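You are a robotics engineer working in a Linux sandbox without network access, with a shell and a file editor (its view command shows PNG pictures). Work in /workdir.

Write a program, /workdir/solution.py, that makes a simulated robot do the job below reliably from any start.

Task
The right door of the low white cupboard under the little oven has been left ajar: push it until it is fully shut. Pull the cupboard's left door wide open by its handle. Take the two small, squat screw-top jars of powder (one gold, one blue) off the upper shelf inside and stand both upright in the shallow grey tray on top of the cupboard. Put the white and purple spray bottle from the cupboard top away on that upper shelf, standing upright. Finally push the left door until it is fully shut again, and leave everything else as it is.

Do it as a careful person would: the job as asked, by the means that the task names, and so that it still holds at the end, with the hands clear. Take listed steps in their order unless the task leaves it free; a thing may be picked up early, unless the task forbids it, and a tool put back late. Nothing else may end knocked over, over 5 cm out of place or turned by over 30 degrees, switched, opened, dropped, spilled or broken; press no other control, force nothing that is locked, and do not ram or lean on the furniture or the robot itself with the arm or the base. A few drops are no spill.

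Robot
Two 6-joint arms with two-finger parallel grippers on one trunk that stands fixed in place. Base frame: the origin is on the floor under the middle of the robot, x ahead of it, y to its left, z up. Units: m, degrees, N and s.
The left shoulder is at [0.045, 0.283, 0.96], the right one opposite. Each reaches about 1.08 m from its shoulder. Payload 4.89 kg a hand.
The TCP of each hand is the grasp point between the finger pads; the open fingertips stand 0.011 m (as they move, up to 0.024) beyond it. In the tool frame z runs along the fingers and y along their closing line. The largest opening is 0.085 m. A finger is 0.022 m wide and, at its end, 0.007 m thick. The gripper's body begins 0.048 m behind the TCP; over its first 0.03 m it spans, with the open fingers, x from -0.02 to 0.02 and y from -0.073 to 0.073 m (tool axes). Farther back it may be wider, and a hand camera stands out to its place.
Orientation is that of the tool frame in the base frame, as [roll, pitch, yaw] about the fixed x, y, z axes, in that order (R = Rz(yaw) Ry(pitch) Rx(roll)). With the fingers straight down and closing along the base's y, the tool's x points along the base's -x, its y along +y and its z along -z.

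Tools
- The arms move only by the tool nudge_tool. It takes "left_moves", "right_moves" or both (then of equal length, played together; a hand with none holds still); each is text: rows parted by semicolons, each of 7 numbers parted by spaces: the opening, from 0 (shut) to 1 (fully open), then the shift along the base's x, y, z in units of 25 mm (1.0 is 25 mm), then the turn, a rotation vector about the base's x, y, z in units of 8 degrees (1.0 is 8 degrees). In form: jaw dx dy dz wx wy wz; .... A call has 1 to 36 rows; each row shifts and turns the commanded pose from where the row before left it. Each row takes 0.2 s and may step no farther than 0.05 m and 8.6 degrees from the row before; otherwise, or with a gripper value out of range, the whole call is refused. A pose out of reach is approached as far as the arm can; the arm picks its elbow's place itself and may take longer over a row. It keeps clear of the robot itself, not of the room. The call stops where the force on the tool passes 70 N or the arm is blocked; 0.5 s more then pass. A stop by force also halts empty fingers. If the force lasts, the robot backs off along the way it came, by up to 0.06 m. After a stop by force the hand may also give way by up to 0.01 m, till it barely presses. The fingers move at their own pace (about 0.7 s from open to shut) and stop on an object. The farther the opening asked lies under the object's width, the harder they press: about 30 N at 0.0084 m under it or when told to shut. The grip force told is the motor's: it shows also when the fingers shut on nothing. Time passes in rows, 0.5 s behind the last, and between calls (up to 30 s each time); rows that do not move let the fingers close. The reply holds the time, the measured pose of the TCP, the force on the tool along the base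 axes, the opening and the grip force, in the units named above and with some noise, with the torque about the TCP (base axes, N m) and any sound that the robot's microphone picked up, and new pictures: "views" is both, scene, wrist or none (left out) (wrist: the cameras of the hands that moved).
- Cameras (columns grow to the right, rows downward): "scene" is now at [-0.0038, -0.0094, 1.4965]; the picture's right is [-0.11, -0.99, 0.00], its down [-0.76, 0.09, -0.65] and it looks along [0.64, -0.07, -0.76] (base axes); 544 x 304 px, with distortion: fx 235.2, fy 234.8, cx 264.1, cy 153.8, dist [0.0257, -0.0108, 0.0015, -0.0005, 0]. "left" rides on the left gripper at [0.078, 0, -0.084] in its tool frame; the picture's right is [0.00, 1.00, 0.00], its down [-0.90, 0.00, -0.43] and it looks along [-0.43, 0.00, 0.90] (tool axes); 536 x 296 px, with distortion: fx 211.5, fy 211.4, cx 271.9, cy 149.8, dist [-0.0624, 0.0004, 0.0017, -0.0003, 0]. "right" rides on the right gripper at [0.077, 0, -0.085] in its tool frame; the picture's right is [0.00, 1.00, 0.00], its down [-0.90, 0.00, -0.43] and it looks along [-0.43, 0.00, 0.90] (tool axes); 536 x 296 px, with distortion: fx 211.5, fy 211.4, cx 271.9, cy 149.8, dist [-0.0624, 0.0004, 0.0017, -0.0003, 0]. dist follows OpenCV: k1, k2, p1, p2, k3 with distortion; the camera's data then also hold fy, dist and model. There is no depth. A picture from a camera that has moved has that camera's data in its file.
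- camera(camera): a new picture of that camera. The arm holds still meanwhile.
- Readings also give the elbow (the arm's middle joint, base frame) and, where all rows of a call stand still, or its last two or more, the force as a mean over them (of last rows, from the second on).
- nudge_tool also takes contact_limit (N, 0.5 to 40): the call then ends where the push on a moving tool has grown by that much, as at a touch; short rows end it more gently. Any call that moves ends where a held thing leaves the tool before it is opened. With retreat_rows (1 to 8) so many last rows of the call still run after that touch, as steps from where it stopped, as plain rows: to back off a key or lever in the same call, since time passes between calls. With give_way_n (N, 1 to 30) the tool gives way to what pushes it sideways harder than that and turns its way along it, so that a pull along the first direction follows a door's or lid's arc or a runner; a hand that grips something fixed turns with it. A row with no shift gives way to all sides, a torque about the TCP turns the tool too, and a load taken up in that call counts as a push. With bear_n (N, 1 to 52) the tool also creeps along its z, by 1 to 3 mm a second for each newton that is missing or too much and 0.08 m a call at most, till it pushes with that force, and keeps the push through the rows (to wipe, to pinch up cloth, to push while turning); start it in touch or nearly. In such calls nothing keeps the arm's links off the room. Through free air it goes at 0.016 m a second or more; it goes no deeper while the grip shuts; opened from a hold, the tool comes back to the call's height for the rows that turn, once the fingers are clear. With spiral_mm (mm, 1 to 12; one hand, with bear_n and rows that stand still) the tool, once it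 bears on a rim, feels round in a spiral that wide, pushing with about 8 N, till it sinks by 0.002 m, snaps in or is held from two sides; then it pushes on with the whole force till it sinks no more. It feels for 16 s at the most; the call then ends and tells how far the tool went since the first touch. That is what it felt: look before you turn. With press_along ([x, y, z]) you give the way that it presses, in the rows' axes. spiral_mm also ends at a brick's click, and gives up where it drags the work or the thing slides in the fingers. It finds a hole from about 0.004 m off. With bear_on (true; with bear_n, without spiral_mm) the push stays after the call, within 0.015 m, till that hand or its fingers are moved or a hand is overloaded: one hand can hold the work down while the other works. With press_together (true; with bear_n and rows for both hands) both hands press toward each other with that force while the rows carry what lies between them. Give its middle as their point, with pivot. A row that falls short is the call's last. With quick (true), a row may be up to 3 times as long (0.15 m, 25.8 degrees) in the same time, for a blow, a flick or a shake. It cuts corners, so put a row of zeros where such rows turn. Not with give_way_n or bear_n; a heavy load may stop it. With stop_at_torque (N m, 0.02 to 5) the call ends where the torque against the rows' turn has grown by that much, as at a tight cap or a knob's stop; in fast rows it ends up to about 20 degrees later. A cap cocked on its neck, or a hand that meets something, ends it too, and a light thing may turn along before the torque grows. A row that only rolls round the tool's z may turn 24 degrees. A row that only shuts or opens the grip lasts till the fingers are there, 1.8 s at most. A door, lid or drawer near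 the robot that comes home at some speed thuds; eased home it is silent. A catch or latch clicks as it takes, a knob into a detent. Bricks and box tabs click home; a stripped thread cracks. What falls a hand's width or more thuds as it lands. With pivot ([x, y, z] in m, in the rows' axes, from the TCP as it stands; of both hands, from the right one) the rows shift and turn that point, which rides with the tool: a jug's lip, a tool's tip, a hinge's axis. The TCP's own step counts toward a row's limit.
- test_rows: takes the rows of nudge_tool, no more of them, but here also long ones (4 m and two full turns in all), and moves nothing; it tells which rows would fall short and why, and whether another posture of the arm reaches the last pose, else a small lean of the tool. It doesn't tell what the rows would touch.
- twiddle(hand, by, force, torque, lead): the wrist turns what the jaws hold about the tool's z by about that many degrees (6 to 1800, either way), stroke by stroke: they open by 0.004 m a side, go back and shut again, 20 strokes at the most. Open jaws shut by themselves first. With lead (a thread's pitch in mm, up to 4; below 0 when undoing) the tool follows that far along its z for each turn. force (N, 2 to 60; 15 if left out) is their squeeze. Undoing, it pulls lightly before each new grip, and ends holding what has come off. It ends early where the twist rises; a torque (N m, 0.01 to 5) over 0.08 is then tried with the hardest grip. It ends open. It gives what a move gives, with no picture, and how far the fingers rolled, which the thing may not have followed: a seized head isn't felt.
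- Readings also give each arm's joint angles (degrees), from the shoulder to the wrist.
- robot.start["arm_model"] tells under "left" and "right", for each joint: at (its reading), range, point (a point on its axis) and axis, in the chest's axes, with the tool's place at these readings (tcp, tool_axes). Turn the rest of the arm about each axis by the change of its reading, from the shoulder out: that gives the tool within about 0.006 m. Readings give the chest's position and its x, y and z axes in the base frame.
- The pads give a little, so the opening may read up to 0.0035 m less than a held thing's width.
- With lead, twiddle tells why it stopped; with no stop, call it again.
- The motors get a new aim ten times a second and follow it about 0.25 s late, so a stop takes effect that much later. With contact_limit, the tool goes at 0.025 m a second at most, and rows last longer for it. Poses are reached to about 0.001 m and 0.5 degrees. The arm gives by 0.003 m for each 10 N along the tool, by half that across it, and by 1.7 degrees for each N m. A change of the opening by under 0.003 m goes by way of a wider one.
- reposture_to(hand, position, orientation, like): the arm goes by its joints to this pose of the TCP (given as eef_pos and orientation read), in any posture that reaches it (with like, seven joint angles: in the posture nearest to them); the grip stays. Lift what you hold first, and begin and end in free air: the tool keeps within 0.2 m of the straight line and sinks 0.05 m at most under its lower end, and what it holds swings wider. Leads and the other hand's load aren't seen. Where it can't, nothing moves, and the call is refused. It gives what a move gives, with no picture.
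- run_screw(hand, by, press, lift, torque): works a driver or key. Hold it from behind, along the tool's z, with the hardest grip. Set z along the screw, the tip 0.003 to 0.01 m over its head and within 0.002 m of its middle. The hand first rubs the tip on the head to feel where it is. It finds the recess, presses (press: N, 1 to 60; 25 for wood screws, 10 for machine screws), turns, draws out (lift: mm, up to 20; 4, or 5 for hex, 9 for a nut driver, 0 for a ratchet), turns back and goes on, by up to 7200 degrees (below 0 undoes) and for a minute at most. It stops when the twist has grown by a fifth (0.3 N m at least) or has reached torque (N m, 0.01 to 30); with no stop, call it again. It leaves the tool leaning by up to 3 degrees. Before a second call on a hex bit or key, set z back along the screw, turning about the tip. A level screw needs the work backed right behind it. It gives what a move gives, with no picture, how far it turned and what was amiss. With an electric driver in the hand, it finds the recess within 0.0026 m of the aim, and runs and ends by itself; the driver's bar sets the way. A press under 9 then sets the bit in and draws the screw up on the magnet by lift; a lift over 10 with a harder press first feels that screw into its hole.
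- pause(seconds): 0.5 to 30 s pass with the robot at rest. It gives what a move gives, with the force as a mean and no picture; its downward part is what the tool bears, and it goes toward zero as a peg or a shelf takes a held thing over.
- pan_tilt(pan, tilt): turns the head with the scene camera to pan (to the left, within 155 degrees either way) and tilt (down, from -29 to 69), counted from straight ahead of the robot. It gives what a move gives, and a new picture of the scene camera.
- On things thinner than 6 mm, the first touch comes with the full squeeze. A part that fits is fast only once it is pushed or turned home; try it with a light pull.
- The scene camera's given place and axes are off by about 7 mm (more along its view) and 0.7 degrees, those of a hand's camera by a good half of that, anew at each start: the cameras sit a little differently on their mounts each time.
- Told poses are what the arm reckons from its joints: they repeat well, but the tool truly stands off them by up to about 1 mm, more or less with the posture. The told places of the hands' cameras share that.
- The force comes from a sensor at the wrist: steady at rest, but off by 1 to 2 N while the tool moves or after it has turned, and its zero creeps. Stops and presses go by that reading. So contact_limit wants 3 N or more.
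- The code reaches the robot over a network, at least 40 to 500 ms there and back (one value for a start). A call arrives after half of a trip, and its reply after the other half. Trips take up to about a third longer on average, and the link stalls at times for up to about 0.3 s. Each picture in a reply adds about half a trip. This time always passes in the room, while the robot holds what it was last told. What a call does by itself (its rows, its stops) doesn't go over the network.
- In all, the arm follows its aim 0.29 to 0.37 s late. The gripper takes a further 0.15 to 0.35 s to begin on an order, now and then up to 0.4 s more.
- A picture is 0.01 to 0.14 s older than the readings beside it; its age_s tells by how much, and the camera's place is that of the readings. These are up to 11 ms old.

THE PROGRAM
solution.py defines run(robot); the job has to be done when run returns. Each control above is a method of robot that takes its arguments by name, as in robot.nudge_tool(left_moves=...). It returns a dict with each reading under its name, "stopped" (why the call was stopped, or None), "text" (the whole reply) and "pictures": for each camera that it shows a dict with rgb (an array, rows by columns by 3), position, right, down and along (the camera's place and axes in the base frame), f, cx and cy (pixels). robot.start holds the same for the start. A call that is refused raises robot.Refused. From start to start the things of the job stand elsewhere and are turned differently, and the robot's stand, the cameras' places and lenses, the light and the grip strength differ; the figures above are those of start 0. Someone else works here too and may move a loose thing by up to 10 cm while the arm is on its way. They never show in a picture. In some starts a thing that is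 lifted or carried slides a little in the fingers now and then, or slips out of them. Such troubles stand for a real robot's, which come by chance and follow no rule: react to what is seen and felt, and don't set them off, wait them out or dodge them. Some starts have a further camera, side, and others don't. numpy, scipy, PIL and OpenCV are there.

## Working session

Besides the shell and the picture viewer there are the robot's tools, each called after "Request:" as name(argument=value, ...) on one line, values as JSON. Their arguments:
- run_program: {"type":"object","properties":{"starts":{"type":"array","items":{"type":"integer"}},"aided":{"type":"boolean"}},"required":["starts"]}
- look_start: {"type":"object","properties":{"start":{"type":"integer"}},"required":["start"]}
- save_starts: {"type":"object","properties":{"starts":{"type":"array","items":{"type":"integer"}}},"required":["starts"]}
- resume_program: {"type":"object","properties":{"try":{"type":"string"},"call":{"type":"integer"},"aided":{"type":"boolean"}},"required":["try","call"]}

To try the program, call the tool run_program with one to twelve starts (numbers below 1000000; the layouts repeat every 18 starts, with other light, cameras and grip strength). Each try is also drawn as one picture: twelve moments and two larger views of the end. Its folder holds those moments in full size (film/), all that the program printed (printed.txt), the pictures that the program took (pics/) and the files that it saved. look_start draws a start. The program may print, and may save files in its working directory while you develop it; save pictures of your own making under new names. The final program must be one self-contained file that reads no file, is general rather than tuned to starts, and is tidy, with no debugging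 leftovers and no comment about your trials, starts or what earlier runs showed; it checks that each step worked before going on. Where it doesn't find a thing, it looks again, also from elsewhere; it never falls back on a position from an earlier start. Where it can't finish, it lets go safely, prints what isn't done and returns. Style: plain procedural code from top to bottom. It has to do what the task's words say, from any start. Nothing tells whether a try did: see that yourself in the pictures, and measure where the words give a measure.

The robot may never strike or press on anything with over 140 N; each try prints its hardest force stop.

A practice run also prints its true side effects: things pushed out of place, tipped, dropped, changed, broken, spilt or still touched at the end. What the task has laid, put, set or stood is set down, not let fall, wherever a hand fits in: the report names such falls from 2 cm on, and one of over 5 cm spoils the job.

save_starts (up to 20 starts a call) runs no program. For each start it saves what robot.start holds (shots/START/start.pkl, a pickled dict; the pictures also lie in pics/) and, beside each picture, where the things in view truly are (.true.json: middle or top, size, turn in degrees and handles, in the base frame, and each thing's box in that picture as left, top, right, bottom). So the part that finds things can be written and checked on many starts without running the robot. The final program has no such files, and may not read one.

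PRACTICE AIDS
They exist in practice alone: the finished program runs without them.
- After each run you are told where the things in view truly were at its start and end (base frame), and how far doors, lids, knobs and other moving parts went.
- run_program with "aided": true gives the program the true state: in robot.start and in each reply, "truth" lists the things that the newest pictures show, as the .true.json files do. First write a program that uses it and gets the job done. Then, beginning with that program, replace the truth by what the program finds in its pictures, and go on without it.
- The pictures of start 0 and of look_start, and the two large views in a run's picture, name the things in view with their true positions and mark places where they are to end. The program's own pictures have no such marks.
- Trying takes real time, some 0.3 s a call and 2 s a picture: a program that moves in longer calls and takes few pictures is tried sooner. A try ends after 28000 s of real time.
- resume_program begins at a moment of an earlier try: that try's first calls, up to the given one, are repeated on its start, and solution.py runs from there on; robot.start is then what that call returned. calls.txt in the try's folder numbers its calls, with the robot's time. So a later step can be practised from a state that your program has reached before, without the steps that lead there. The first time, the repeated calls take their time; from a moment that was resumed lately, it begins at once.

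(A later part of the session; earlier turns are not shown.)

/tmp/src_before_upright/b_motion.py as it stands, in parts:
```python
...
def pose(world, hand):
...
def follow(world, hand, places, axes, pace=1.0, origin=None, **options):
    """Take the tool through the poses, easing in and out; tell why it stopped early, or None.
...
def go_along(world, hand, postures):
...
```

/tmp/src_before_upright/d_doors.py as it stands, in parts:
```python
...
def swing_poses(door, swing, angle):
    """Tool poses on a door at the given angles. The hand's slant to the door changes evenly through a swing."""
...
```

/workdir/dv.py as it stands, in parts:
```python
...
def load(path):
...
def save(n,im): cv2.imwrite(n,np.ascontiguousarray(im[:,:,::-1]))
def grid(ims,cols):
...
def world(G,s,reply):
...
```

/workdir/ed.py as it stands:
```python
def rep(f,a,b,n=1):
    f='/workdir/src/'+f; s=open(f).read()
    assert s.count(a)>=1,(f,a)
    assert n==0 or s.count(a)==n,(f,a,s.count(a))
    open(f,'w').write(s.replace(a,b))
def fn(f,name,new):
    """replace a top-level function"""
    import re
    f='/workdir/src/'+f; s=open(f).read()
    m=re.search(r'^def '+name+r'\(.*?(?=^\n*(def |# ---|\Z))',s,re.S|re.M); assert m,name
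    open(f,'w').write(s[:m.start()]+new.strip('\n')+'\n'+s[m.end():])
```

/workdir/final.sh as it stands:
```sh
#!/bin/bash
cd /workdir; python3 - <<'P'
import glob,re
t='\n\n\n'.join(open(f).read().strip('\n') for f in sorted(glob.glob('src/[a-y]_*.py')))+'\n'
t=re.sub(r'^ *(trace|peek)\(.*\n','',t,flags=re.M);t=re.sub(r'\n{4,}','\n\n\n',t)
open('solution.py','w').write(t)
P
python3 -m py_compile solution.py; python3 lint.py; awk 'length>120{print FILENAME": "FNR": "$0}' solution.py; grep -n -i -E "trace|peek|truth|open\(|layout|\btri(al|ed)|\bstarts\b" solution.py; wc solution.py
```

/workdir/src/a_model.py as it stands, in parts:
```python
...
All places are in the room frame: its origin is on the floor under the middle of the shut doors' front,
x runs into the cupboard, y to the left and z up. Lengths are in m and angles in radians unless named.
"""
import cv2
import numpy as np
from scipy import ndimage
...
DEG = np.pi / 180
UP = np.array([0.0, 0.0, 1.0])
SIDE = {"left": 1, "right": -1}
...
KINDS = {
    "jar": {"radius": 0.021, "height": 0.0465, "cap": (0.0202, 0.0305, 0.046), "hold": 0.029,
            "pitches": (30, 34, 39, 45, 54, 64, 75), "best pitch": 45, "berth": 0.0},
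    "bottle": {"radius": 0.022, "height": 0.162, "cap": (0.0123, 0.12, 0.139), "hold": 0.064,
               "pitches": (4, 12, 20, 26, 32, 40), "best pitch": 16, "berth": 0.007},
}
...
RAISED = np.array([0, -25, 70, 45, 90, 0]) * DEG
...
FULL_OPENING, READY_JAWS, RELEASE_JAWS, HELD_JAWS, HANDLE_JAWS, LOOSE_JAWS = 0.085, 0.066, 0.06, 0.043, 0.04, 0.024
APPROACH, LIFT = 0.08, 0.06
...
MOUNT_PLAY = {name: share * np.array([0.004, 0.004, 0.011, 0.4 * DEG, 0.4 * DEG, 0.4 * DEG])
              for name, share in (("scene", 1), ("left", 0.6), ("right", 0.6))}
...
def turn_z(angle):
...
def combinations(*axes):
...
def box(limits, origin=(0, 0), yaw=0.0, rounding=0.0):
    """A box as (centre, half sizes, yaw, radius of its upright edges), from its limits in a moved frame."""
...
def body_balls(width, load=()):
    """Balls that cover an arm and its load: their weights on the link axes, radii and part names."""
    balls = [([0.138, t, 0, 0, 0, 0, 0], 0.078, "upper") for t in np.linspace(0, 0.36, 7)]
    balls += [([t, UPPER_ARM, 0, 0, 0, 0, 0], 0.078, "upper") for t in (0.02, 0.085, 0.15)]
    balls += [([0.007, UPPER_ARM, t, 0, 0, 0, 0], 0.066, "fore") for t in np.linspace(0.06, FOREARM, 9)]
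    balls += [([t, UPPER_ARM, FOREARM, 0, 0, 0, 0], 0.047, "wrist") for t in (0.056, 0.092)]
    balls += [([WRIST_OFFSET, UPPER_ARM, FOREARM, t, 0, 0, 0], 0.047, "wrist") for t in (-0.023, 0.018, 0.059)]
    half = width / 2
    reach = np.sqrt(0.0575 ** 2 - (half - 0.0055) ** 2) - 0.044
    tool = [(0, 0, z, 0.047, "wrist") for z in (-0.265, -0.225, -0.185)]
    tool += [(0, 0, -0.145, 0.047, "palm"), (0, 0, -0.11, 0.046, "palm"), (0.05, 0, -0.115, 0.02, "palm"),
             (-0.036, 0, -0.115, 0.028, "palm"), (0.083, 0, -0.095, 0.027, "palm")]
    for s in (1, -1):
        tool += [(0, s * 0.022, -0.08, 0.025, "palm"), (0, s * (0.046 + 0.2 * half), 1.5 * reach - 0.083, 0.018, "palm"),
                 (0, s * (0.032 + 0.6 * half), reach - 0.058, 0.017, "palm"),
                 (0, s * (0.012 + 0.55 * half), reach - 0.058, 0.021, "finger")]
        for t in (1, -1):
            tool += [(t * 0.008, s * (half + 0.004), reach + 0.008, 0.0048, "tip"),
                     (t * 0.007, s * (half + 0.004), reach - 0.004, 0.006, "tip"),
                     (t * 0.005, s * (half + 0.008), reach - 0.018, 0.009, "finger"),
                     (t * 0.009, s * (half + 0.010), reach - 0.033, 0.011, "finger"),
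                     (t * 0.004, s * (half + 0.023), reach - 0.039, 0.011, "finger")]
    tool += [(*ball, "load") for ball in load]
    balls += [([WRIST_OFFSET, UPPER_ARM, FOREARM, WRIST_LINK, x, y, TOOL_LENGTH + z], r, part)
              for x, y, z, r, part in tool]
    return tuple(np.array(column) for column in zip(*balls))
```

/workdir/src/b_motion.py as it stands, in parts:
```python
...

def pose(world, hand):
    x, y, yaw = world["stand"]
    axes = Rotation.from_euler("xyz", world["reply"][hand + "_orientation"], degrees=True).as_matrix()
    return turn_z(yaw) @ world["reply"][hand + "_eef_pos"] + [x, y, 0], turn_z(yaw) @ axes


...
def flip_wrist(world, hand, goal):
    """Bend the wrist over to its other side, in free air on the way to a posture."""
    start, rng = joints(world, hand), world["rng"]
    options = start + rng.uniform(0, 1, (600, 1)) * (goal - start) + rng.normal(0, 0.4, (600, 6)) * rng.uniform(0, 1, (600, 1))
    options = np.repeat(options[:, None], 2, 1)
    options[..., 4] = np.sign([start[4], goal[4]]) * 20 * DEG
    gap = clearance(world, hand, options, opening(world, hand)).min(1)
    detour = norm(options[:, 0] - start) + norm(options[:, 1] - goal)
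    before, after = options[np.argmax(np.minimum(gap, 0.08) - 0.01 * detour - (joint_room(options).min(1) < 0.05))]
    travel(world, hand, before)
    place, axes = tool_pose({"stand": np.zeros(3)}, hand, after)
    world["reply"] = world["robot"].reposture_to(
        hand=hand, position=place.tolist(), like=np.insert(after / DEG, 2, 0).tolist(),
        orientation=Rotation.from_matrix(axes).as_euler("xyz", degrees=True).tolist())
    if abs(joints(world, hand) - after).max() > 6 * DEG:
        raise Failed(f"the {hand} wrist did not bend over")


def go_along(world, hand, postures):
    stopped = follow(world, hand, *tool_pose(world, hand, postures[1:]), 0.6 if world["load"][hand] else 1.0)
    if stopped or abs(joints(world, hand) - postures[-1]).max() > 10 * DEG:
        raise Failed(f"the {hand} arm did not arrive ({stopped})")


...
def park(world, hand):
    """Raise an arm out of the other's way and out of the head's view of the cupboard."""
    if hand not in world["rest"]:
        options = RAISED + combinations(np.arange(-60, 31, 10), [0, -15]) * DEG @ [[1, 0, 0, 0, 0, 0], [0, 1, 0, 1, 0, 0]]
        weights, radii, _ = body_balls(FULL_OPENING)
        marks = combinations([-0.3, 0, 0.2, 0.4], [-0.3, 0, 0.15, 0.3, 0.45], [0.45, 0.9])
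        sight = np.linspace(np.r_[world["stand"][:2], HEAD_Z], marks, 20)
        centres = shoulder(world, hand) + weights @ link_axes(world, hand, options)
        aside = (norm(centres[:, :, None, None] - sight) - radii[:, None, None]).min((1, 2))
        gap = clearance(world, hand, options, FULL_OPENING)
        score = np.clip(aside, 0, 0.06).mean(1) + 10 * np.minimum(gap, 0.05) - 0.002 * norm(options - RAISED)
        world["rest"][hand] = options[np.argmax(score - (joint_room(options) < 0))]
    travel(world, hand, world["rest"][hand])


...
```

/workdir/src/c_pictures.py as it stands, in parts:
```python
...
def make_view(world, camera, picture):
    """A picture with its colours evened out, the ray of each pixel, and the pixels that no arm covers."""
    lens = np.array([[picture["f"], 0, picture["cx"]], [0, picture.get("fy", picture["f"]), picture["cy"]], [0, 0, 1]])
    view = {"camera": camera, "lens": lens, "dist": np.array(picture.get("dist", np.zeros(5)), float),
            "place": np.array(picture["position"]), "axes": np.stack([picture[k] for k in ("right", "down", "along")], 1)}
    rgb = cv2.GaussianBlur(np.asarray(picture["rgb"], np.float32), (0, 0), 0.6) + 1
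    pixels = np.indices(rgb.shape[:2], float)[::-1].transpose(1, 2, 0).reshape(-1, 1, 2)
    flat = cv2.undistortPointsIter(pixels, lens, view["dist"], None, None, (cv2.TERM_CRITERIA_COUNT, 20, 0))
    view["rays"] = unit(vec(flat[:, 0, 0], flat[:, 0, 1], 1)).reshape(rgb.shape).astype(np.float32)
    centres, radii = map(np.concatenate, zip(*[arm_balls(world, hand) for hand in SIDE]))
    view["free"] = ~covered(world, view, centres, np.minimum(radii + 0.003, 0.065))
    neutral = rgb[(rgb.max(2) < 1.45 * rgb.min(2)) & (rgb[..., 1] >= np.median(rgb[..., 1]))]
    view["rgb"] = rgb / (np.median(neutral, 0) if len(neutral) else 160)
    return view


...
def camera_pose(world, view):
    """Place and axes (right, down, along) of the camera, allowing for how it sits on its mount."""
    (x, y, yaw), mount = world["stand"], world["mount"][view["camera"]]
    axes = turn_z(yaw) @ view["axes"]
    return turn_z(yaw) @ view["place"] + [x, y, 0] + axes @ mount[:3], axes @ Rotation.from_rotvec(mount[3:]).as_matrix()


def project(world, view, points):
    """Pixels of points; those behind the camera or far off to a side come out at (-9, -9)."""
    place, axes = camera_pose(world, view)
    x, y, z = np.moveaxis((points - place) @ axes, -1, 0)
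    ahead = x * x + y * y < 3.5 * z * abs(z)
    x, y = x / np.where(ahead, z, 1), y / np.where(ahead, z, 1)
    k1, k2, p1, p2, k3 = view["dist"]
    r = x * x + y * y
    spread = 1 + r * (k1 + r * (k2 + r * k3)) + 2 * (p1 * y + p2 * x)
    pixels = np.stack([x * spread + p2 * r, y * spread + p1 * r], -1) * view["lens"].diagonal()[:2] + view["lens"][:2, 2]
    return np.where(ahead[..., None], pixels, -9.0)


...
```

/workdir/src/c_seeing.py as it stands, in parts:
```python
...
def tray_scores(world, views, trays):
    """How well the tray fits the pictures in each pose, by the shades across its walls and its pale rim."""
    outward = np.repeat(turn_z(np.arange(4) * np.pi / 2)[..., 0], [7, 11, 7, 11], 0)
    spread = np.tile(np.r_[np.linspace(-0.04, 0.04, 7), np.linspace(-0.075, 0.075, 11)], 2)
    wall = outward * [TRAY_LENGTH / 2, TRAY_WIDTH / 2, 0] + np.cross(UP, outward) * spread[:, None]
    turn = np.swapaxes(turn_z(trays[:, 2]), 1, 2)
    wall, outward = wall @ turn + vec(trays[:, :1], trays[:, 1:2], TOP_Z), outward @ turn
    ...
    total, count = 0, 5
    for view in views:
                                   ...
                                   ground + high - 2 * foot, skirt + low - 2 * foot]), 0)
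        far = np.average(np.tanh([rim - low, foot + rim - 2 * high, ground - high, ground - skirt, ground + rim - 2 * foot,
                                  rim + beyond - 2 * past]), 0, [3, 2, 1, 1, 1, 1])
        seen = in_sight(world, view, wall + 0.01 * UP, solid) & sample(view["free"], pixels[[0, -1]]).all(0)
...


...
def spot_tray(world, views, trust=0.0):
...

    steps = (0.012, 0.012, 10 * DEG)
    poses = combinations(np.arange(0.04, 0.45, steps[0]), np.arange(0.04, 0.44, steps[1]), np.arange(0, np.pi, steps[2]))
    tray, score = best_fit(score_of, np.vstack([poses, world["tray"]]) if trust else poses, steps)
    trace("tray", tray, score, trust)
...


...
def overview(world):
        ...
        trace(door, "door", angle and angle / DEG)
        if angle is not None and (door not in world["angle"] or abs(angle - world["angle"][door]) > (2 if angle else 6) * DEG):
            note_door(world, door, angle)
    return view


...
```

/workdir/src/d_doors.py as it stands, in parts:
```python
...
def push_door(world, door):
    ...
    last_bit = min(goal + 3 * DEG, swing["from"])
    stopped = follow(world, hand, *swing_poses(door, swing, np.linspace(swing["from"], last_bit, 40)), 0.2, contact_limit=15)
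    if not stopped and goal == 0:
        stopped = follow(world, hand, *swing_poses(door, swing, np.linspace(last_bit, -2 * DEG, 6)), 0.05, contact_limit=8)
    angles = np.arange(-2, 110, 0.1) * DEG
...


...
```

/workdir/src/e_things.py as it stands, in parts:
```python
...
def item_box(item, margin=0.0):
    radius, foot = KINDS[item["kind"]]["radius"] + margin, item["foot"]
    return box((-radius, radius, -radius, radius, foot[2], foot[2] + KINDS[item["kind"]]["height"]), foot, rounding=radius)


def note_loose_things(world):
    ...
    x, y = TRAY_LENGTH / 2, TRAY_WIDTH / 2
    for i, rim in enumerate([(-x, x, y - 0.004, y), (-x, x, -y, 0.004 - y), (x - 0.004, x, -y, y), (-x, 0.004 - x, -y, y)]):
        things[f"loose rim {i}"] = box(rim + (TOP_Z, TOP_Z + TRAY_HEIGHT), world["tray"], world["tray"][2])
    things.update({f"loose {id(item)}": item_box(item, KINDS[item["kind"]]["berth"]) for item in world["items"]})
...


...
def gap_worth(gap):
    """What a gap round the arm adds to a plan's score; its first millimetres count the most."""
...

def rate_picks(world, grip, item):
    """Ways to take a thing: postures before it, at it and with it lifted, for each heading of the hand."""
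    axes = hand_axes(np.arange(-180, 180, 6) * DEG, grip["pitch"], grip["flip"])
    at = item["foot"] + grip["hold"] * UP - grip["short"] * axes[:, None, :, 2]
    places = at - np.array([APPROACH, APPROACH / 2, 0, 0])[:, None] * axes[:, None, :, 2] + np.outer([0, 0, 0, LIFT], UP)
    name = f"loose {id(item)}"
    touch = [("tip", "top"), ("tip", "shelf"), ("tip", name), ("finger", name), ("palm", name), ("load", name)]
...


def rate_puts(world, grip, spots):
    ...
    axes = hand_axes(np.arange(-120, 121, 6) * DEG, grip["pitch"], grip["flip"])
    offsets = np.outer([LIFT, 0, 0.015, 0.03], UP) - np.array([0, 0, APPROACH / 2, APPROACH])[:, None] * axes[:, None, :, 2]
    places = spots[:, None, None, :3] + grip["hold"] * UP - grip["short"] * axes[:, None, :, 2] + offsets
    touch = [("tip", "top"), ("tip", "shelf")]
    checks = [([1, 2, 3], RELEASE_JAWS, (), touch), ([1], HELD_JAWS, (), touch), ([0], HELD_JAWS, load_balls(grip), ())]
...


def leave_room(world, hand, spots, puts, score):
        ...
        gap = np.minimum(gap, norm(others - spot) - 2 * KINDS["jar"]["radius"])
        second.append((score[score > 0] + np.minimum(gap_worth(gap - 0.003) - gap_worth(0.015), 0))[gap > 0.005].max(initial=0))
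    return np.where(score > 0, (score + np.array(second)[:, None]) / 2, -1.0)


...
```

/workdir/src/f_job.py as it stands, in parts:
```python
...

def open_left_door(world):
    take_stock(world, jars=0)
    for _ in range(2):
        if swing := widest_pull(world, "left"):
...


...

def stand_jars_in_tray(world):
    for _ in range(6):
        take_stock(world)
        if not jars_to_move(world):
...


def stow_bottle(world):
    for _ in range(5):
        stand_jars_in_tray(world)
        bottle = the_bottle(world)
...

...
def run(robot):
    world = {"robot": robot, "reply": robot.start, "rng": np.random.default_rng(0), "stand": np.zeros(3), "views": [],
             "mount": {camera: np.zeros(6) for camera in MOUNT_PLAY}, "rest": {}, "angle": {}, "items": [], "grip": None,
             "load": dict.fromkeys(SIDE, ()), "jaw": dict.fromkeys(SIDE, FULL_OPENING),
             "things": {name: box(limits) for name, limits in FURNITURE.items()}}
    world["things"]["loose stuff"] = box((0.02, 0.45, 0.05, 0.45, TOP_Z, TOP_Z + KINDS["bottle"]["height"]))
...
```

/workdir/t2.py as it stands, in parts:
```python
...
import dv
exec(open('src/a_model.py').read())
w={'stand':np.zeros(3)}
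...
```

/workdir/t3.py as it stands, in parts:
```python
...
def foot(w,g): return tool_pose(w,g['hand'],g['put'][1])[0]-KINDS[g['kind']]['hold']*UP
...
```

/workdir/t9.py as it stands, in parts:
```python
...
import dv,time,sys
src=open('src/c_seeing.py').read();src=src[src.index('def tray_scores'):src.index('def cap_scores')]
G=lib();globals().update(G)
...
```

```bash
cd /workdir; cp -r src /tmp/src_before_tidy; python3 - <<'E'
from ed import *
rep('a_model.py','''        tool += [(0, s * 0.022, -0.08, 0.025, "palm"), (0, s * (0.046''','''        tool += [(0, s * 0.022, -0.08, 0.025, "palm"),
                 (0, s * (0.046''')
rep('a_model.py','''x runs into the cupboard, y to the left and z up. Lengths are in m and angles in radians unless named.
''','''x runs into the cupboard, y to the left and z up. Lengths are in m and angles in radians unless named.
The robot's stand in that frame, the doors' angles and the places of the loose things come from the pictures.
They are kept in the dict `world`, with the robot, its last reply and the boxes that the arms keep clear of.
''')
rep('b_motion.py','''    options = start + rng.uniform(0, 1, (600, 1)) * (goal - start) + rng.normal(0, 0.4, (600, 6)) * rng.uniform(0, 1, (600, 1))
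''','''    options = start + rng.uniform(0, 1, (600, 1)) * (goal - start)
    options += rng.normal(0, 0.4, (600, 6)) * rng.uniform(0, 1, (600, 1))
''')
rep('b_motion.py','''        options = RAISED + combinations(np.arange(-60, 31, 10), [0, -15]) * DEG @ [[1, 0, 0, 0, 0, 0], [0, 1, 0, 1, 0, 0]]
''','''        swivel_and_lean = combinations(np.arange(-60, 31, 10), [0, -15]) * DEG
        options = RAISED + swivel_and_lean @ [[1, 0, 0, 0, 0, 0], [0, 1, 0, 1, 0, 0]]
''')
rep('b_motion.py','''def pose(world, hand):
''','''def pose(world, hand):
    """The measured place and axes of a tool."""
''')
rep('b_motion.py','''def go_along(world, hand, postures):
''','''def go_along(world, hand, postures):
    """Take an arm through the postures, more slowly with a load, and make sure that it arrives."""
''')
rep('c_pictures.py','''            "place": np.array(picture["position"]), "axes"''','''            "place": np.array(picture["position"]),
            "axes"''')
rep('c_pictures.py','''    axes = turn_z(yaw) @ view["axes"]
    return turn_z(yaw) @ view["place"] + [x, y, 0] + axes @ mount[:3], axes''','''    place, axes = turn_z(yaw) @ view["place"] + [x, y, 0], turn_z(yaw) @ view["axes"]
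    return place + axes @ mount[:3], axes''')
rep('c_pictures.py','''    pixels = np.stack([x * spread + p2 * r, y * spread + p1 * r], -1) * view["lens"].diagonal()[:2] + view["lens"][:2, 2]
    return np.where(ahead[..., None], pixels, -9.0)''','''    bent = np.stack([x * spread + p2 * r, y * spread + p1 * r], -1)
    return np.where(ahead[..., None], bent * view["lens"].diagonal()[:2] + view["lens"][:2, 2], -9.0)''')
rep('c_seeing.py','''ground - high, ground - skirt, ground + rim - 2 * foot,
                                  rim + beyond''','''ground - high, ground - skirt,
                                  ground + rim - 2 * foot, rim + beyond''')
rep('c_seeing.py','''    poses = combinations(np.arange(0.04, 0.45, steps[0]), np.arange(0.04, 0.44, steps[1]), np.arange(0, np.pi, steps[2]))
''','''    poses = combinations(*map(np.arange, (0.04, 0.04, 0), (0.45, 0.44, np.pi), steps))
''')
rep('c_seeing.py','''        if angle is not None and (door not in world["angle"] or abs(angle - world["angle"][door]) > (2 if angle else 6) * DEG):
''','''        if angle is not None and abs(angle - world["angle"].get(door, np.inf)) > (2 if angle else 6) * DEG:
''')
rep('d_doors.py','''    stopped = follow(world, hand, *swing_poses(door, swing, np.linspace(swing["from"], last_bit, 40)), 0.2, contact_limit=15)
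''','''    sweep, home = np.linspace(swing["from"], last_bit, 40), np.linspace(last_bit, -2 * DEG, 6)
    stopped = follow(world, hand, *swing_poses(door, swing, sweep), 0.2, contact_limit=15)
''')
rep('d_doors.py','''swing, np.linspace(last_bit, -2 * DEG, 6)), 0.05''','''swing, home), 0.05''')
rep('e_things.py','''    radius, foot = KINDS[item["kind"]]["radius"] + margin, item["foot"]
    return box((-radius, radius, -radius, radius, foot[2], foot[2] + KINDS[item["kind"]]["height"]), foot, rounding=radius)
''','''    radius, height, foot = KINDS[item["kind"]]["radius"] + margin, KINDS[item["kind"]]["height"], item["foot"]
    return box((-radius, radius, -radius, radius, foot[2], foot[2] + height), foot, rounding=radius)
''')
rep('e_things.py','''    for i, rim in enumerate([(-x, x, y - 0.004, y), (-x, x, -y, 0.004 - y), (x - 0.004, x, -y, y), (-x, 0.004 - x, -y, y)]):
''','''    rims = [(-x, x, y - 0.004, y), (-x, x, -y, 0.004 - y), (x - 0.004, x, -y, y), (-x, 0.004 - x, -y, y)]
    for i, rim in enumerate(rims):
''')
rep('e_things.py','''    at = item["foot"] + grip["hold"] * UP - grip["short"] * axes[:, None, :, 2]
    places = at - np.array([APPROACH, APPROACH / 2, 0, 0])[:, None] * axes[:, None, :, 2] + np.outer([0, 0, 0, LIFT], UP)
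''','''    places = item["foot"] + tool_offsets(grip, axes, [APPROACH, APPROACH / 2, 0, 0], [0, 0, 0, LIFT])
''')
rep('e_things.py','''    offsets = np.outer([LIFT, 0, 0.015, 0.03], UP) - np.array([0, 0, APPROACH / 2, APPROACH])[:, None] * axes[:, None, :, 2]
    places = spots[:, None, None, :3] + grip["hold"] * UP - grip["short"] * axes[:, None, :, 2] + offsets
''','''    offsets = tool_offsets(grip, axes, [0, 0, APPROACH / 2, APPROACH], [LIFT, 0, 0.015, 0.03])
    places = spots[:, None, None, :3] + offsets
''')
rep('e_things.py','''def rate_picks(''','''def tool_offsets(grip, axes, backs, ups):
    """Places of the tool from a thing's foot, for each of the tool's axes: so far back and up from the grip."""
    return np.outer(grip["hold"] + np.array(ups), UP) - (grip["short"] + np.array(backs))[:, None] * axes[:, None, :, 2]


def rate_picks(''')
rep('e_things.py','''        second.append((score[score > 0] + np.minimum(gap_worth(gap - 0.003) - gap_worth(0.015), 0))[gap > 0.005].max(initial=0))
''','''        loss = np.maximum(gap_worth(0.015) - gap_worth(gap - 0.003), 0)
        second.append((score[score > 0] - loss)[gap > 0.005].max(initial=0))
''')
rep('f_job.py','''    world = {"robot": robot, "reply": robot.start, "rng": np.random.default_rng(0), "stand": np.zeros(3), "views": [],
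             "mount": {camera: np.zeros(6) for camera in MOUNT_PLAY}, "rest": {}, "angle": {}, "items": [], "grip": None,
             "load": dict.fromkeys(SIDE, ()), "jaw": dict.fromkeys(SIDE, FULL_OPENING),
             "things": {name''','''    world = {"robot": robot, "reply": robot.start, "rng": np.random.default_rng(0),
             "stand": np.zeros(3), "views": [], "mount": {camera: np.zeros(6) for camera in MOUNT_PLAY},
             "rest": {}, "jaw": dict.fromkeys(SIDE, FULL_OPENING), "load": dict.fromkeys(SIDE, ()), "grip": None,
             "angle": {}, "items": [], "things": {name''')
rep('f_job.py','''def open_left_door(world):
''','''def open_left_door(world):
    """Pull the left door open by its handle, with a second hold where one does not reach, and see that it is wide."""
''')
rep('f_job.py','''def stand_jars_in_tray(world):
''','''def stand_jars_in_tray(world):
    """Move the jars one by one until both are seen standing in the tray."""
''')
rep('f_job.py','''def stow_bottle(world):
''','''def stow_bottle(world):
    """Move the bottle until it is seen standing on the shelf; if only the fingertips reach it, stand it nearer."""
''')
E
./final.sh; export OMP_NUM_THREADS=1 OPENBLAS_NUM_THREADS=1; python3 gaps.py '[3]' & python3 gaps.py '[10]'; wait
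```

```text
solution.py: 1152:                 plans.append({**grip, "pick": picks[pick], "put": puts.reshape(-1, 4, 6)[put], "score": score[pick, put]})
 1476  9988 76575 solution.py
3 j39/0/123 rim:7 in34 | j54/0/124 rim:7 in11 apart16 | b20/0/172 
10 j45/0/139  in34 | j54/0/149  in34 apart28 | b26/30/204  | b12/0/173 
```

```bash
cd /workdir; python3 - <<'E'
from ed import *
rep('e_things.py','''"put": puts.reshape(-1, 4, 6)[put], "score": score[pick, put]})''','''"put": puts.reshape(-1, 4, 6)[put],
                              "score": score[pick, put]})''')
E
./final.sh; cp solution.py /tmp/final_candidate1.py
```

```text
 1477  9988 76605 solution.py
```

Request:
run_program(starts=[1000,1001,1003,1004,1009,1010,1012,1015,1016])

```text
start 1000: the program ran to its end; ended at 507 s after 145 calls; force stops 0; side effects: none; picture: runs/021_start1000/film.png
truly, at the start (base frame, m): right cupboard door middle [0.774, -0.565, 0.441], turned to 20.0 degrees (shut 0.0, open 108.0); left cupboard door middle [0.851, -0.106, 0.441], turned to 0.0 degrees (shut 0.0, open 108.0); drying tray middle [1.04, -0.209, 0.811], turned -66.0 degrees; mould release spray middle [1.088, 0.006, 0.87], turned 35.0 degrees; top cupboard shelf top [1.099, -0.33, 0.449], turned -90.0 degrees; cordless glue gun middle [0.603, 0.345, 0.766], turned -70.0 degrees
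truly, at the end (base frame, m): right cupboard door middle [0.851, -0.554, 0.441], turned to -0.0 degrees (shut 0.0, open 108.0); left cupboard door middle [0.851, -0.106, 0.441], turned to -0.0 degrees (shut 0.0, open 108.0); jar of gold mica middle [1.054, -0.239, 0.825], turned -60.0 degrees; drying tray middle [1.04, -0.209, 0.811], turned -67.0 degrees; jar of blue mica middle [1.025, -0.175, 0.825], turned -102.0 degrees; mould release spray middle [0.944, -0.109, 0.519], turned 29.0 degrees
truly, parts that move: right cupboard door turns from 0 (shut) to 108 (open) degrees: 20 at the start, 0 to 20 on the way, -0 at the end; left cupboard door turns from 0 (shut) to 108 (open) degrees: 0 at the start, 0 to 94.1 on the way, -0 at the end; spray button slides from 0 (shut) to 7 (open) mm: -0 at the start, -0 to -0 on the way, -0 at the end; clay oven door turns from 0 (shut) to 88 (open) degrees: -0 at the start, -0 to -0 on the way, -0 at the end; clay oven timer dial turns from 0 (shut) to 270 (open) degrees: 0 at the start, 0 to 0 on the way, 0 at the end; clay oven temperature dial turns from 0 (shut) to 270 (open) degrees: 0 at the start, 0 to 0 on the way, 0 at the end; glue gun trigger turns from 0 (shut) to 20 (open) degrees: -0 at the start, -0 to -0 on the way, -0 at the end; top steel cabinet drawer slides from 0 (shut) to 315 (open) mm: 0 at the start, 0 to 0 on the way, 0 at the end
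Done.

start 1001: the program ran to its end; ended at 496 s after 135 calls; force stops 0; side effects: none; picture: runs/021_start1001/film.png
truly, at the start (base frame, m): right cupboard door middle [0.624, -0.365, 0.441], turned to 20.0 degrees (shut 0.0, open 108.0); left cupboard door middle [0.701, 0.094, 0.441], turned to 0.0 degrees (shut 0.0, open 108.0); drying tray middle [0.822, 0.098, 0.811], turned -14.0 degrees; mould release spray middle [0.753, 0.247, 0.87], turned 177.0 degrees; top cupboard shelf top [0.949, -0.13, 0.449], turned -90.0 degrees; spray button middle [0.753, 0.247, 0.954], slid to -0.0 (shut 0.0, open 0.007); clay oven door middle [0.802, -0.301, 0.943], turned to -0.0 degrees (shut 0.0, open 88.0); degasser vent valve middle [0.894, 0.568, 1.046], turned to 90.0 degrees (shut 0.0, open 90.0)
truly, at the end (base frame, m): right cupboard door middle [0.701, -0.354, 0.441], turned to -0.0 degrees (shut 0.0, open 108.0); left cupboard door middle [0.701, 0.094, 0.441], turned to -0.0 degrees (shut 0.0, open 108.0); jar of gold mica middle [0.853, 0.09, 0.825], turned -84.0 degrees; drying tray middle [0.822, 0.098, 0.811], turned -14.0 degrees; jar of blue mica middle [0.786, 0.106, 0.825], turned -90.0 degrees; mould release spray middle [0.792, 0.089, 0.519], turned 165.0 degrees; top cupboard shelf top [0.949, -0.13, 0.449], turned -90.0 degrees
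truly, parts that move: right cupboard door turns from 0 (shut) to 108 (open) degrees: 20 at the start, 0 to 20 on the way, -0 at the end; left cupboard door turns from 0 (shut) to 108 (open) degrees: 0 at the start, 0 to 95.1 on the way, -0 at the end; spray button slides from 0 (shut) to 7 (open) mm: -0 at the start, -0 to -0 on the way, -0 at the end; clay oven door turns from 0 (shut) to 88 (open) degrees: -0 at the start, -0 to -0 on the way, -0 at the end; degasser vent valve turns from 0 (shut) to 90 (open) degrees: 90 at the start, 90 to 90 on the way, 90 at the end; clay oven timer dial turns from 0 (shut) to 270 (open) degrees: 0 at the start, 0 to 0 on the way, 0 at the end; clay oven temperature dial turns from 0 (shut) to 270 (open) degrees: 0 at the start, 0 to 0 on the way, 0 at the end; glue gun trigger turns from 0 (shut) to 20 (open) degrees: -0 at the start, -0 to -0 on the way, -0 at the end
Done.

start 1003: the program ran to its end; ended at 572 s after 156 calls; force stops 0; side effects: none; picture: runs/021_start1003/film.png
truly, at the start (base frame, m): right cupboard door middle [0.674, -0.315, 0.441], turned to 20.0 degrees (shut 0.0, open 108.0); left cupboard door middle [0.751, 0.144, 0.441], turned to 0.0 degrees (shut 0.0, open 108.0); drying tray middle [1.059, 0.256, 0.811], turned 167.0 degrees; mould release spray middle [0.827, 0.253, 0.87], turned 96.0 degrees; top cupboard shelf top [0.999, -0.08, 0.449], turned -90.0 degrees; spray button middle [0.827, 0.253, 0.954], slid to -0.0 (shut 0.0, open 0.007); clay oven door middle [0.852, -0.251, 0.943], turned to -0.0 degrees (shut 0.0, open 88.0); cordless glue gun middle [0.503, 0.595, 0.766], turned -70.0 degrees; glue gun trigger middle [0.51, 0.603, 0.766], turned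 to -0.0 degrees (shut 0.0, open 20.0); degasser vent valve middle [0.944, 0.618, 1.046], turned to 90.0 degrees (shut 0.0, open 90.0); clay oven temperature dial middle [0.838, -0.471, 0.992], turned to 0.0 degrees (shut 0.0, open 270.0)
truly, at the end (base frame, m): right cupboard door middle [0.751, -0.304, 0.441], turned to -0.0 degrees (shut 0.0, open 108.0); left cupboard door middle [0.751, 0.144, 0.441], turned to -0.0 degrees (shut 0.0, open 108.0); drying tray middle [1.059, 0.256, 0.811], turned 167.0 degrees; jar of blue mica middle [1.013, 0.268, 0.825], turned -108.0 degrees; mould release spray middle [0.868, 0.141, 0.519], turned 90.0 degrees; top cupboard shelf top [0.999, -0.08, 0.449], turned -90.0 degrees
truly, parts that move: right cupboard door turns from 0 (shut) to 108 (open) degrees: 20 at the start, 0 to 20 on the way, -0 at the end; left cupboard door turns from 0 (shut) to 108 (open) degrees: 0 at the start, 0 to 95.1 on the way, -0 at the end; spray button slides from 0 (shut) to 7 (open) mm: -0 at the start, -0 to -0 on the way, -0 at the end; clay oven door turns from 0 (shut) to 88 (open) degrees: -0 at the start, -0 to -0 on the way, -0 at the end; glue gun trigger turns from 0 (shut) to 20 (open) degrees: -0 at the start, -0 to -0 on the way, -0 at the end; degasser vent valve turns from 0 (shut) to 90 (open) degrees: 90 at the start, 90 to 90 on the way, 90 at the end; clay oven temperature dial turns from 0 (shut) to 270 (open) degrees: 0 at the start, 0 to 0 on the way, 0 at the end; clay oven timer dial turns from 0 (shut) to 270 (open) degrees: 0 at the start, 0 to 0 on the way, 0 at the end
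Done.

start 1004: the program ran to its end; ended at 430 s after 129 calls; force stops 0; side effects: none; picture: runs/021_start1004/film.png
truly, at the start (base frame, m): right cupboard door middle [0.724, -0.315, 0.441], turned to 20.0 degrees (shut 0.0, open 108.0); left cupboard door middle [0.801, 0.144, 0.441], turned to 0.0 degrees (shut 0.0, open 108.0); drying tray middle [1.015, 0.139, 0.811], turned -132.0 degrees; mould release spray middle [0.839, 0.291, 0.87], turned 127.0 degrees; top cupboard shelf top [1.049, -0.08, 0.449], turned -90.0 degrees; spray button middle [0.839, 0.291, 0.954], slid to -0.0 (shut 0.0, open 0.007); clay oven door middle [0.902, -0.252, 0.943], turned to -0.0 degrees (shut 0.0, open 88.0); cordless glue gun middle [0.553, 0.595, 0.766], turned -70.0 degrees
truly, at the end (base frame, m): right cupboard door middle [0.801, -0.304, 0.441], turned to -0.0 degrees (shut 0.0, open 108.0); left cupboard door middle [0.801, 0.144, 0.441], turned to -0.0 degrees (shut 0.0, open 108.0); jar of gold mica middle [1.014, 0.138, 0.825], turned -79.0 degrees; drying tray middle [1.015, 0.139, 0.811], turned -132.0 degrees; jar of blue mica middle [0.974, 0.095, 0.825], turned -96.0 degrees; mould release spray middle [0.916, 0.139, 0.519], turned 121.0 degrees; top cupboard shelf top [1.049, -0.08, 0.449], turned -90.0 degrees
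truly, parts that move: right cupboard door turns from 0 (shut) to 108 (open) degrees: 20 at the start, 0 to 20 on the way, -0 at the end; left cupboard door turns from 0 (shut) to 108 (open) degrees: 0 at the start, 0 to 94.1 on the way, -0 at the end; spray button slides from 0 (shut) to 7 (open) mm: -0 at the start, -0 to -0 on the way, -0 at the end; clay oven door turns from 0 (shut) to 88 (open) degrees: -0 at the start, -0 to -0 on the way, -0 at the end; clay oven timer dial turns from 0 (shut) to 270 (open) degrees: 0 at the start, 0 to 0 on the way, 0 at the end; clay oven temperature dial turns from 0 (shut) to 270 (open) degrees: 0 at the start, 0 to 0 on the way, 0 at the end; glue gun trigger turns from 0 (shut) to 20 (open) degrees: -0 at the start, -0 to -0 on the way, -0 at the end; top steel cabinet drawer slides from 0 (shut) to 315 (open) mm: 0 at the start, 0 to 0 on the way, 0 at the end
Done.

start 1009: the program ran to its end; ended at 496 s after 145 calls; force stops 0; side effects: none; picture: runs/021_start1009/film.png
truly, at the start (base frame, m): right cupboard door middle [0.724, -0.215, 0.441], turned to 20.0 degrees (shut 0.0, open 108.0); left cupboard door middle [0.801, 0.244, 0.441], turned to 0.0 degrees (shut 0.0, open 108.0); drying tray middle [1.118, 0.31, 0.811], turned 22.0 degrees; mould release spray middle [0.948, 0.235, 0.87], turned 173.0 degrees; top cupboard shelf top [1.049, 0.02, 0.449], turned -90.0 degrees; clay oven door middle [0.902, -0.152, 0.943], turned to -0.0 degrees (shut 0.0, open 88.0); cordless glue gun middle [0.553, 0.695, 0.766], turned -70.0 degrees; glue gun trigger middle [0.56, 0.703, 0.766], turned to -0.0 degrees (shut 0.0, open 20.0); spray button middle [0.948, 0.235, 0.954],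 slid to -0.0 (shut 0.0, open 0.007); clay oven temperature dial middle [0.888, -0.372, 0.992], turned to 0.0 degrees (shut 0.0, open 270.0); clay oven timer dial middle [0.888, -0.372, 0.894], turned to 0.0 degrees (shut 0.0, open 270.0)
truly, at the end (base frame, m): right cupboard door middle [0.801, -0.204, 0.441], turned to -0.0 degrees (shut 0.0, open 108.0); left cupboard door middle [0.801, 0.244, 0.441], turned to -0.0 degrees (shut 0.0, open 108.0); drying tray middle [1.118, 0.31, 0.811], turned 22.0 degrees; jar of blue mica middle [1.076, 0.296, 0.825], turned -90.0 degrees; mould release spray middle [0.917, 0.243, 0.519], turned 174.0 degrees; top cupboard shelf top [1.049, 0.02, 0.449], turned -90.0 degrees
truly, parts that move: right cupboard door turns from 0 (shut) to 108 (open) degrees: 20 at the start, 0 to 20 on the way, -0 at the end; left cupboard door turns from 0 (shut) to 108 (open) degrees: 0 at the start, 0 to 94 on the way, -0 at the end; clay oven door turns from 0 (shut) to 88 (open) degrees: -0 at the start, -0 to -0 on the way, -0 at the end; glue gun trigger turns from 0 (shut) to 20 (open) degrees: -0 at the start, -0 to -0 on the way, -0 at the end; spray button slides from 0 (shut) to 7 (open) mm: -0 at the start, -0 to -0 on the way, -0 at the end; clay oven temperature dial turns from 0 (shut) to 270 (open) degrees: 0 at the start, 0 to 0 on the way, 0 at the end; clay oven timer dial turns from 0 (shut) to 270 (open) degrees: 0 at the start, 0 to 0 on the way, 0 at the end; top steel cabinet drawer slides from 0 (shut) to 315 (open) mm: 0 at the start, 0 to 0 on the way, 0 at the end
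Done.

start 1010: the program ran to its end; ended at 491 s after 136 calls; force stops 0; side effects: none; picture: runs/021_start1010/film.png
truly, at the start (base frame, m): right cupboard door middle [0.805, 0.501, 0.441], turned to 20.0 degrees (shut 0.0, open 108.0); left cupboard door middle [0.535, 0.88, 0.441], turned to 0.0 degrees (shut 0.0, open 108.0); drying tray middle [0.671, 0.947, 0.811], turned 101.0 degrees; mould release spray middle [0.59, 1.082, 0.87], turned 176.0 degrees
truly, at the end (base frame, m): right cupboard door middle [0.852, 0.563, 0.441], turned to -0.0 degrees (shut 0.0, open 108.0); left cupboard door middle [0.535, 0.88, 0.441], turned to -0.0 degrees (shut 0.0, open 108.0); jar of gold mica middle [0.666, 0.982, 0.825], turned -39.0 degrees; drying tray middle [0.671, 0.947, 0.811], turned 100.0 degrees; jar of blue mica middle [0.679, 0.913, 0.825], turned -51.0 degrees; mould release spray middle [0.622, 0.959, 0.519], turned 169.0 degrees; top cupboard shelf top [0.869, 0.897, 0.449], turned -45.0 degrees
truly, parts that move: right cupboard door turns from 0 (shut) to 108 (open) degrees: 20 at the start, 0 to 20 on the way, -0 at the end; left cupboard door turns from 0 (shut) to 108 (open) degrees: 0 at the start, 0 to 94.6 on the way, -0 at the end; spray button slides from 0 (shut) to 7 (open) mm: -0 at the start, -0 to -0 on the way, -0 at the end; clay oven door turns from 0 (shut) to 88 (open) degrees: -0 at the start, -0 to -0 on the way, -0 at the end; clay oven timer dial turns from 0 (shut) to 270 (open) degrees: 0 at the start, 0 to 0 on the way, 0 at the end; clay oven temperature dial turns from 0 (shut) to 270 (open) degrees: 0 at the start, 0 to 0 on the way, 0 at the end; glue gun trigger turns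 from 0 (shut) to 20 (open) degrees: -0 at the start, -0 to -0 on the way, -0 at the end; top steel cabinet drawer slides from 0 (shut) to 315 (open) mm: 0 at the start, 0 to 0 on the way, 0 at the end
Done.

start 1012: the program ran to its end; ended at 484 s after 126 calls; force stops 0; side effects: none; picture: runs/021_start1012/film.png
truly, at the start (base frame, m): right cupboard door middle [0.724, -0.115, 0.441], turned to 20.0 degrees (shut 0.0, open 108.0); left cupboard door middle [0.801, 0.344, 0.441], turned to 0.0 degrees (shut 0.0, open 108.0); drying tray middle [0.927, 0.237, 0.811], turned -48.0 degrees; mould release spray middle [0.973, 0.448, 0.87], turned 159.0 degrees; top cupboard shelf top [1.049, 0.12, 0.449], turned -90.0 degrees; clay oven door middle [0.902, -0.052, 0.943], turned to -0.0 degrees (shut 0.0, open 88.0); clay oven temperature dial middle [0.888, -0.272, 0.992], turned to 0.0 degrees (shut 0.0, open 270.0); clay oven timer dial middle [0.888, -0.272, 0.894], turned to 0.0 degrees (shut 0.0, open 270.0)
truly, at the end (base frame, m): right cupboard door middle [0.801, -0.104, 0.441], turned to -0.0 degrees (shut 0.0, open 108.0); left cupboard door middle [0.801, 0.344, 0.441], turned to -0.0 degrees (shut 0.0, open 108.0); jar of gold mica middle [0.91, 0.255, 0.825], turned -96.0 degrees; drying tray middle [0.927, 0.237, 0.811], turned -48.0 degrees; jar of blue mica middle [0.959, 0.203, 0.825], turned -161.0 degrees; mould release spray middle [0.918, 0.339, 0.519], turned 155.0 degrees; top cupboard shelf top [1.049, 0.12, 0.449], turned -90.0 degrees
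truly, parts that move: right cupboard door turns from 0 (shut) to 108 (open) degrees: 20 at the start, 0 to 20 on the way, -0 at the end; left cupboard door turns from 0 (shut) to 108 (open) degrees: 0 at the start, 0 to 94.2 on the way, -0 at the end; clay oven door turns from 0 (shut) to 88 (open) degrees: -0 at the start, -0 to -0 on the way, -0 at the end; clay oven temperature dial turns from 0 (shut) to 270 (open) degrees: 0 at the start, 0 to 0 on the way, 0 at the end; clay oven timer dial turns from 0 (shut) to 270 (open) degrees: 0 at the start, 0 to 0 on the way, 0 at the end; spray button slides from 0 (shut) to 7 (open) mm: -0 at the start, -0 to -0 on the way, -0 at the end; glue gun trigger turns from 0 (shut) to 20 (open) degrees: -0 at the start, -0 to -0 on the way, -0 at the end; top steel cabinet drawer slides from 0 (shut) to 315 (open) mm: 0 at the start, 0 to 0 on the way, 0 at the end
Done.

start 1015: the program ran to its end; ended at 486 s after 133 calls; force stops 0; side effects: none; picture: runs/021_start1015/film.png
truly, at the start (base frame, m): right cupboard door middle [0.724, -0.315, 0.441], turned to 20.0 degrees (shut 0.0, open 108.0); left cupboard door middle [0.801, 0.144, 0.441], turned to 0.0 degrees (shut 0.0, open 108.0); drying tray middle [0.941, 0.194, 0.811], turned 164.0 degrees; mould release spray middle [0.953, 0.312, 0.87], turned -109.0 degrees; clay oven door middle [0.902, -0.252, 0.943], turned to -0.0 degrees (shut 0.0, open 88.0); clay oven temperature dial middle [0.888, -0.472, 0.992], turned to 0.0 degrees (shut 0.0, open 270.0); clay oven timer dial middle [0.888, -0.472, 0.894], turned to 0.0 degrees (shut 0.0, open 270.0)
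truly, at the end (base frame, m): right cupboard door middle [0.801, -0.304, 0.441], turned to -0.0 degrees (shut 0.0, open 108.0); left cupboard door middle [0.801, 0.144, 0.441], turned to -0.0 degrees (shut 0.0, open 108.0); jar of gold mica middle [0.965, 0.187, 0.825], turned -79.0 degrees; drying tray middle [0.941, 0.194, 0.811], turned 164.0 degrees; jar of blue mica middle [0.897, 0.206, 0.825], turned -115.0 degrees; mould release spray middle [0.92, 0.137, 0.519], turned -103.0 degrees; top cupboard shelf top [1.049, -0.08, 0.449], turned -90.0 degrees
truly, parts that move: right cupboard door turns from 0 (shut) to 108 (open) degrees: 20 at the start, 0 to 20 on the way, -0 at the end; left cupboard door turns from 0 (shut) to 108 (open) degrees: 0 at the start, 0 to 93.9 on the way, -0 at the end; clay oven door turns from 0 (shut) to 88 (open) degrees: -0 at the start, -0 to -0 on the way, -0 at the end; clay oven temperature dial turns from 0 (shut) to 270 (open) degrees: 0 at the start, 0 to 0 on the way, 0 at the end; clay oven timer dial turns from 0 (shut) to 270 (open) degrees: 0 at the start, 0 to 0 on the way, 0 at the end; spray button slides from 0 (shut) to 7 (open) mm: -0 at the start, -0 to -0 on the way, -0 at the end; glue gun trigger turns from 0 (shut) to 20 (open) degrees: -0 at the start, -0 to -0 on the way, -0 at the end; top steel cabinet drawer slides from 0 (shut) to 315 (open) mm: 0 at the start, 0 to 0 on the way, 0 at the end
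Done.

start 1016: the program ran to its end; ended at 533 s after 138 calls; force stops 0; side effects: none; picture: runs/021_start1016/film.png
truly, at the start (base frame, m): right cupboard door middle [0.624, -0.365, 0.441], turned to 20.0 degrees (shut 0.0, open 108.0); left cupboard door middle [0.701, 0.094, 0.441], turned to 0.0 degrees (shut 0.0, open 108.0); drying tray middle [0.905, 0.032, 0.811], turned -36.0 degrees; mould release spray middle [0.783, 0.189, 0.87], turned 129.0 degrees; clay oven door middle [0.802, -0.301, 0.943], turned to -0.0 degrees (shut 0.0, open 88.0); clay oven temperature dial middle [0.788, -0.522, 0.992], turned to 0.0 degrees (shut 0.0, open 270.0); spray button middle [0.783, 0.189, 0.954], slid to -0.0 (shut 0.0, open 0.007); clay oven timer dial middle [0.788, -0.522, 0.894], turned to 0.0 degrees (shut 0.0, open 270.0); degasser vent valve middle [0.894, 0.568, 1.046], turned to 90.0 degrees (shut 0.0, open 90.0); cordless glue gun middle [0.453, 0.545, 0.766], turned -70.0 degrees; glue gun trigger middle [0.46, 0.553, 0.766], turned to -0.0 degrees (shut 0.0, open 20.0)
truly, at the end (base frame, m): right cupboard door middle [0.701, -0.354, 0.441], turned to -0.0 degrees (shut 0.0, open 108.0); left cupboard door middle [0.701, 0.094, 0.441], turned to -0.0 degrees (shut 0.0, open 108.0); jar of gold mica middle [0.924, 0.017, 0.825], turned -84.0 degrees; drying tray middle [0.905, 0.032, 0.811], turned -36.0 degrees; jar of blue mica middle [0.877, 0.054, 0.825], turned -102.0 degrees; mould release spray middle [0.793, 0.091, 0.519], turned 123.0 degrees; top cupboard shelf top [0.949, -0.13, 0.449], turned -90.0 degrees
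truly, parts that move: right cupboard door turns from 0 (shut) to 108 (open) degrees: 20 at the start, 0 to 20 on the way, -0 at the end; left cupboard door turns from 0 (shut) to 108 (open) degrees: 0 at the start, 0 to 95.5 on the way, -0 at the end; clay oven door turns from 0 (shut) to 88 (open) degrees: -0 at the start, -0 to -0 on the way, -0 at the end; clay oven temperature dial turns from 0 (shut) to 270 (open) degrees: 0 at the start, 0 to 0 on the way, 0 at the end; spray button slides from 0 (shut) to 7 (open) mm: -0 at the start, -0 to -0 on the way, -0 at the end; clay oven timer dial turns from 0 (shut) to 270 (open) degrees: 0 at the start, 0 to 0 on the way, 0 at the end; degasser vent valve turns from 0 (shut) to 90 (open) degrees: 90 at the start, 90 to 90 on the way, 90 at the end; glue gun trigger turns from 0 (shut) to 20 (open) degrees: -0 at the start, -0 to -0 on the way, -0 at the end
Done.
```

```bash
cd /workdir; ls runs/021_start1003; ls runs/021_start1003/pics | grep png | sed 's/.png//' | tail -32 | tr '\n' ' '; sed -n '100,103p' runs/021_start1003/calls.txt | cut -c1-220; ls runs/021_start1003/pics | tail -3; cat $(ls runs/021_start1003/pics/*left.json | tail -1) | tr -d ' \n' | cut -c1-400
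```

```text
calls.txt
film
film.png
pics
printed.txt
solution.py
070_left 077_right 084_left 087_left 091_left 094_left 100_left 104_scene 107_left 110_left 116_scene 117_left 119_scene 120_left 125_left 128_scene 131_left 133_left 139_scene 140_left 142_scene 143_left 148_left 151_scene 153_scene 158_left 160_left 165_left 167_left 173_left 177_scene 192_scene 100 372.7 s nudge_tool
101 373.2 s camera
102 376.4 s nudge_tool
103 376.9 s camera
177_scene.png
192_scene.json
192_scene.png
{"position":[0.7213,0.1263,0.653],"right":[0.1038,-0.9946,0.0004],"down":[-0.605,-0.0634,-0.7937],"along":[0.7894,0.0822,-0.6083],"f":211.5,"cx":271.9,"cy":149.8,"fy":211.4,"dist":[-0.0624,0.0004,0.0017,-0.0003,0],"model":"radial","age_s":0.054}
```

```bash
cd /workdir; cat > fv.py <<'E'
from dv import *
import sys,os
A=[]
for d in sorted(glob.glob('runs/'+sys.argv[1])):
    P=sorted(glob.glob(d+'/pics/*.png'));N=[(int(os.path.basename(p)[:3]),'scene' in p) for p in P]
    k=[i for i in range(3,len(P)-1) if not N[i][1] and N[i-1][1] and N[i][0]-N[i-1][0]==1 and not N[i+1][1]]
    h=[i for i in range(len(P)) if not N[i][1]]
    for j,i in enumerate((k[0],k[-1],k[-1]+1,h[-2],h[-1])):
        im=cv2.resize(load(P[i])['rgb'][:,130:410],None,fx=.5,fy=.5,interpolation=cv2.INTER_AREA)
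        if not j: cv2.putText(im,d.split('start')[1],(2,14),0,.5,(255,255,0),2)
        A.append(im)
save('v/a.png',grid(A,10))
E
python3 fv.py '021*'
```

```text
(no output)
```

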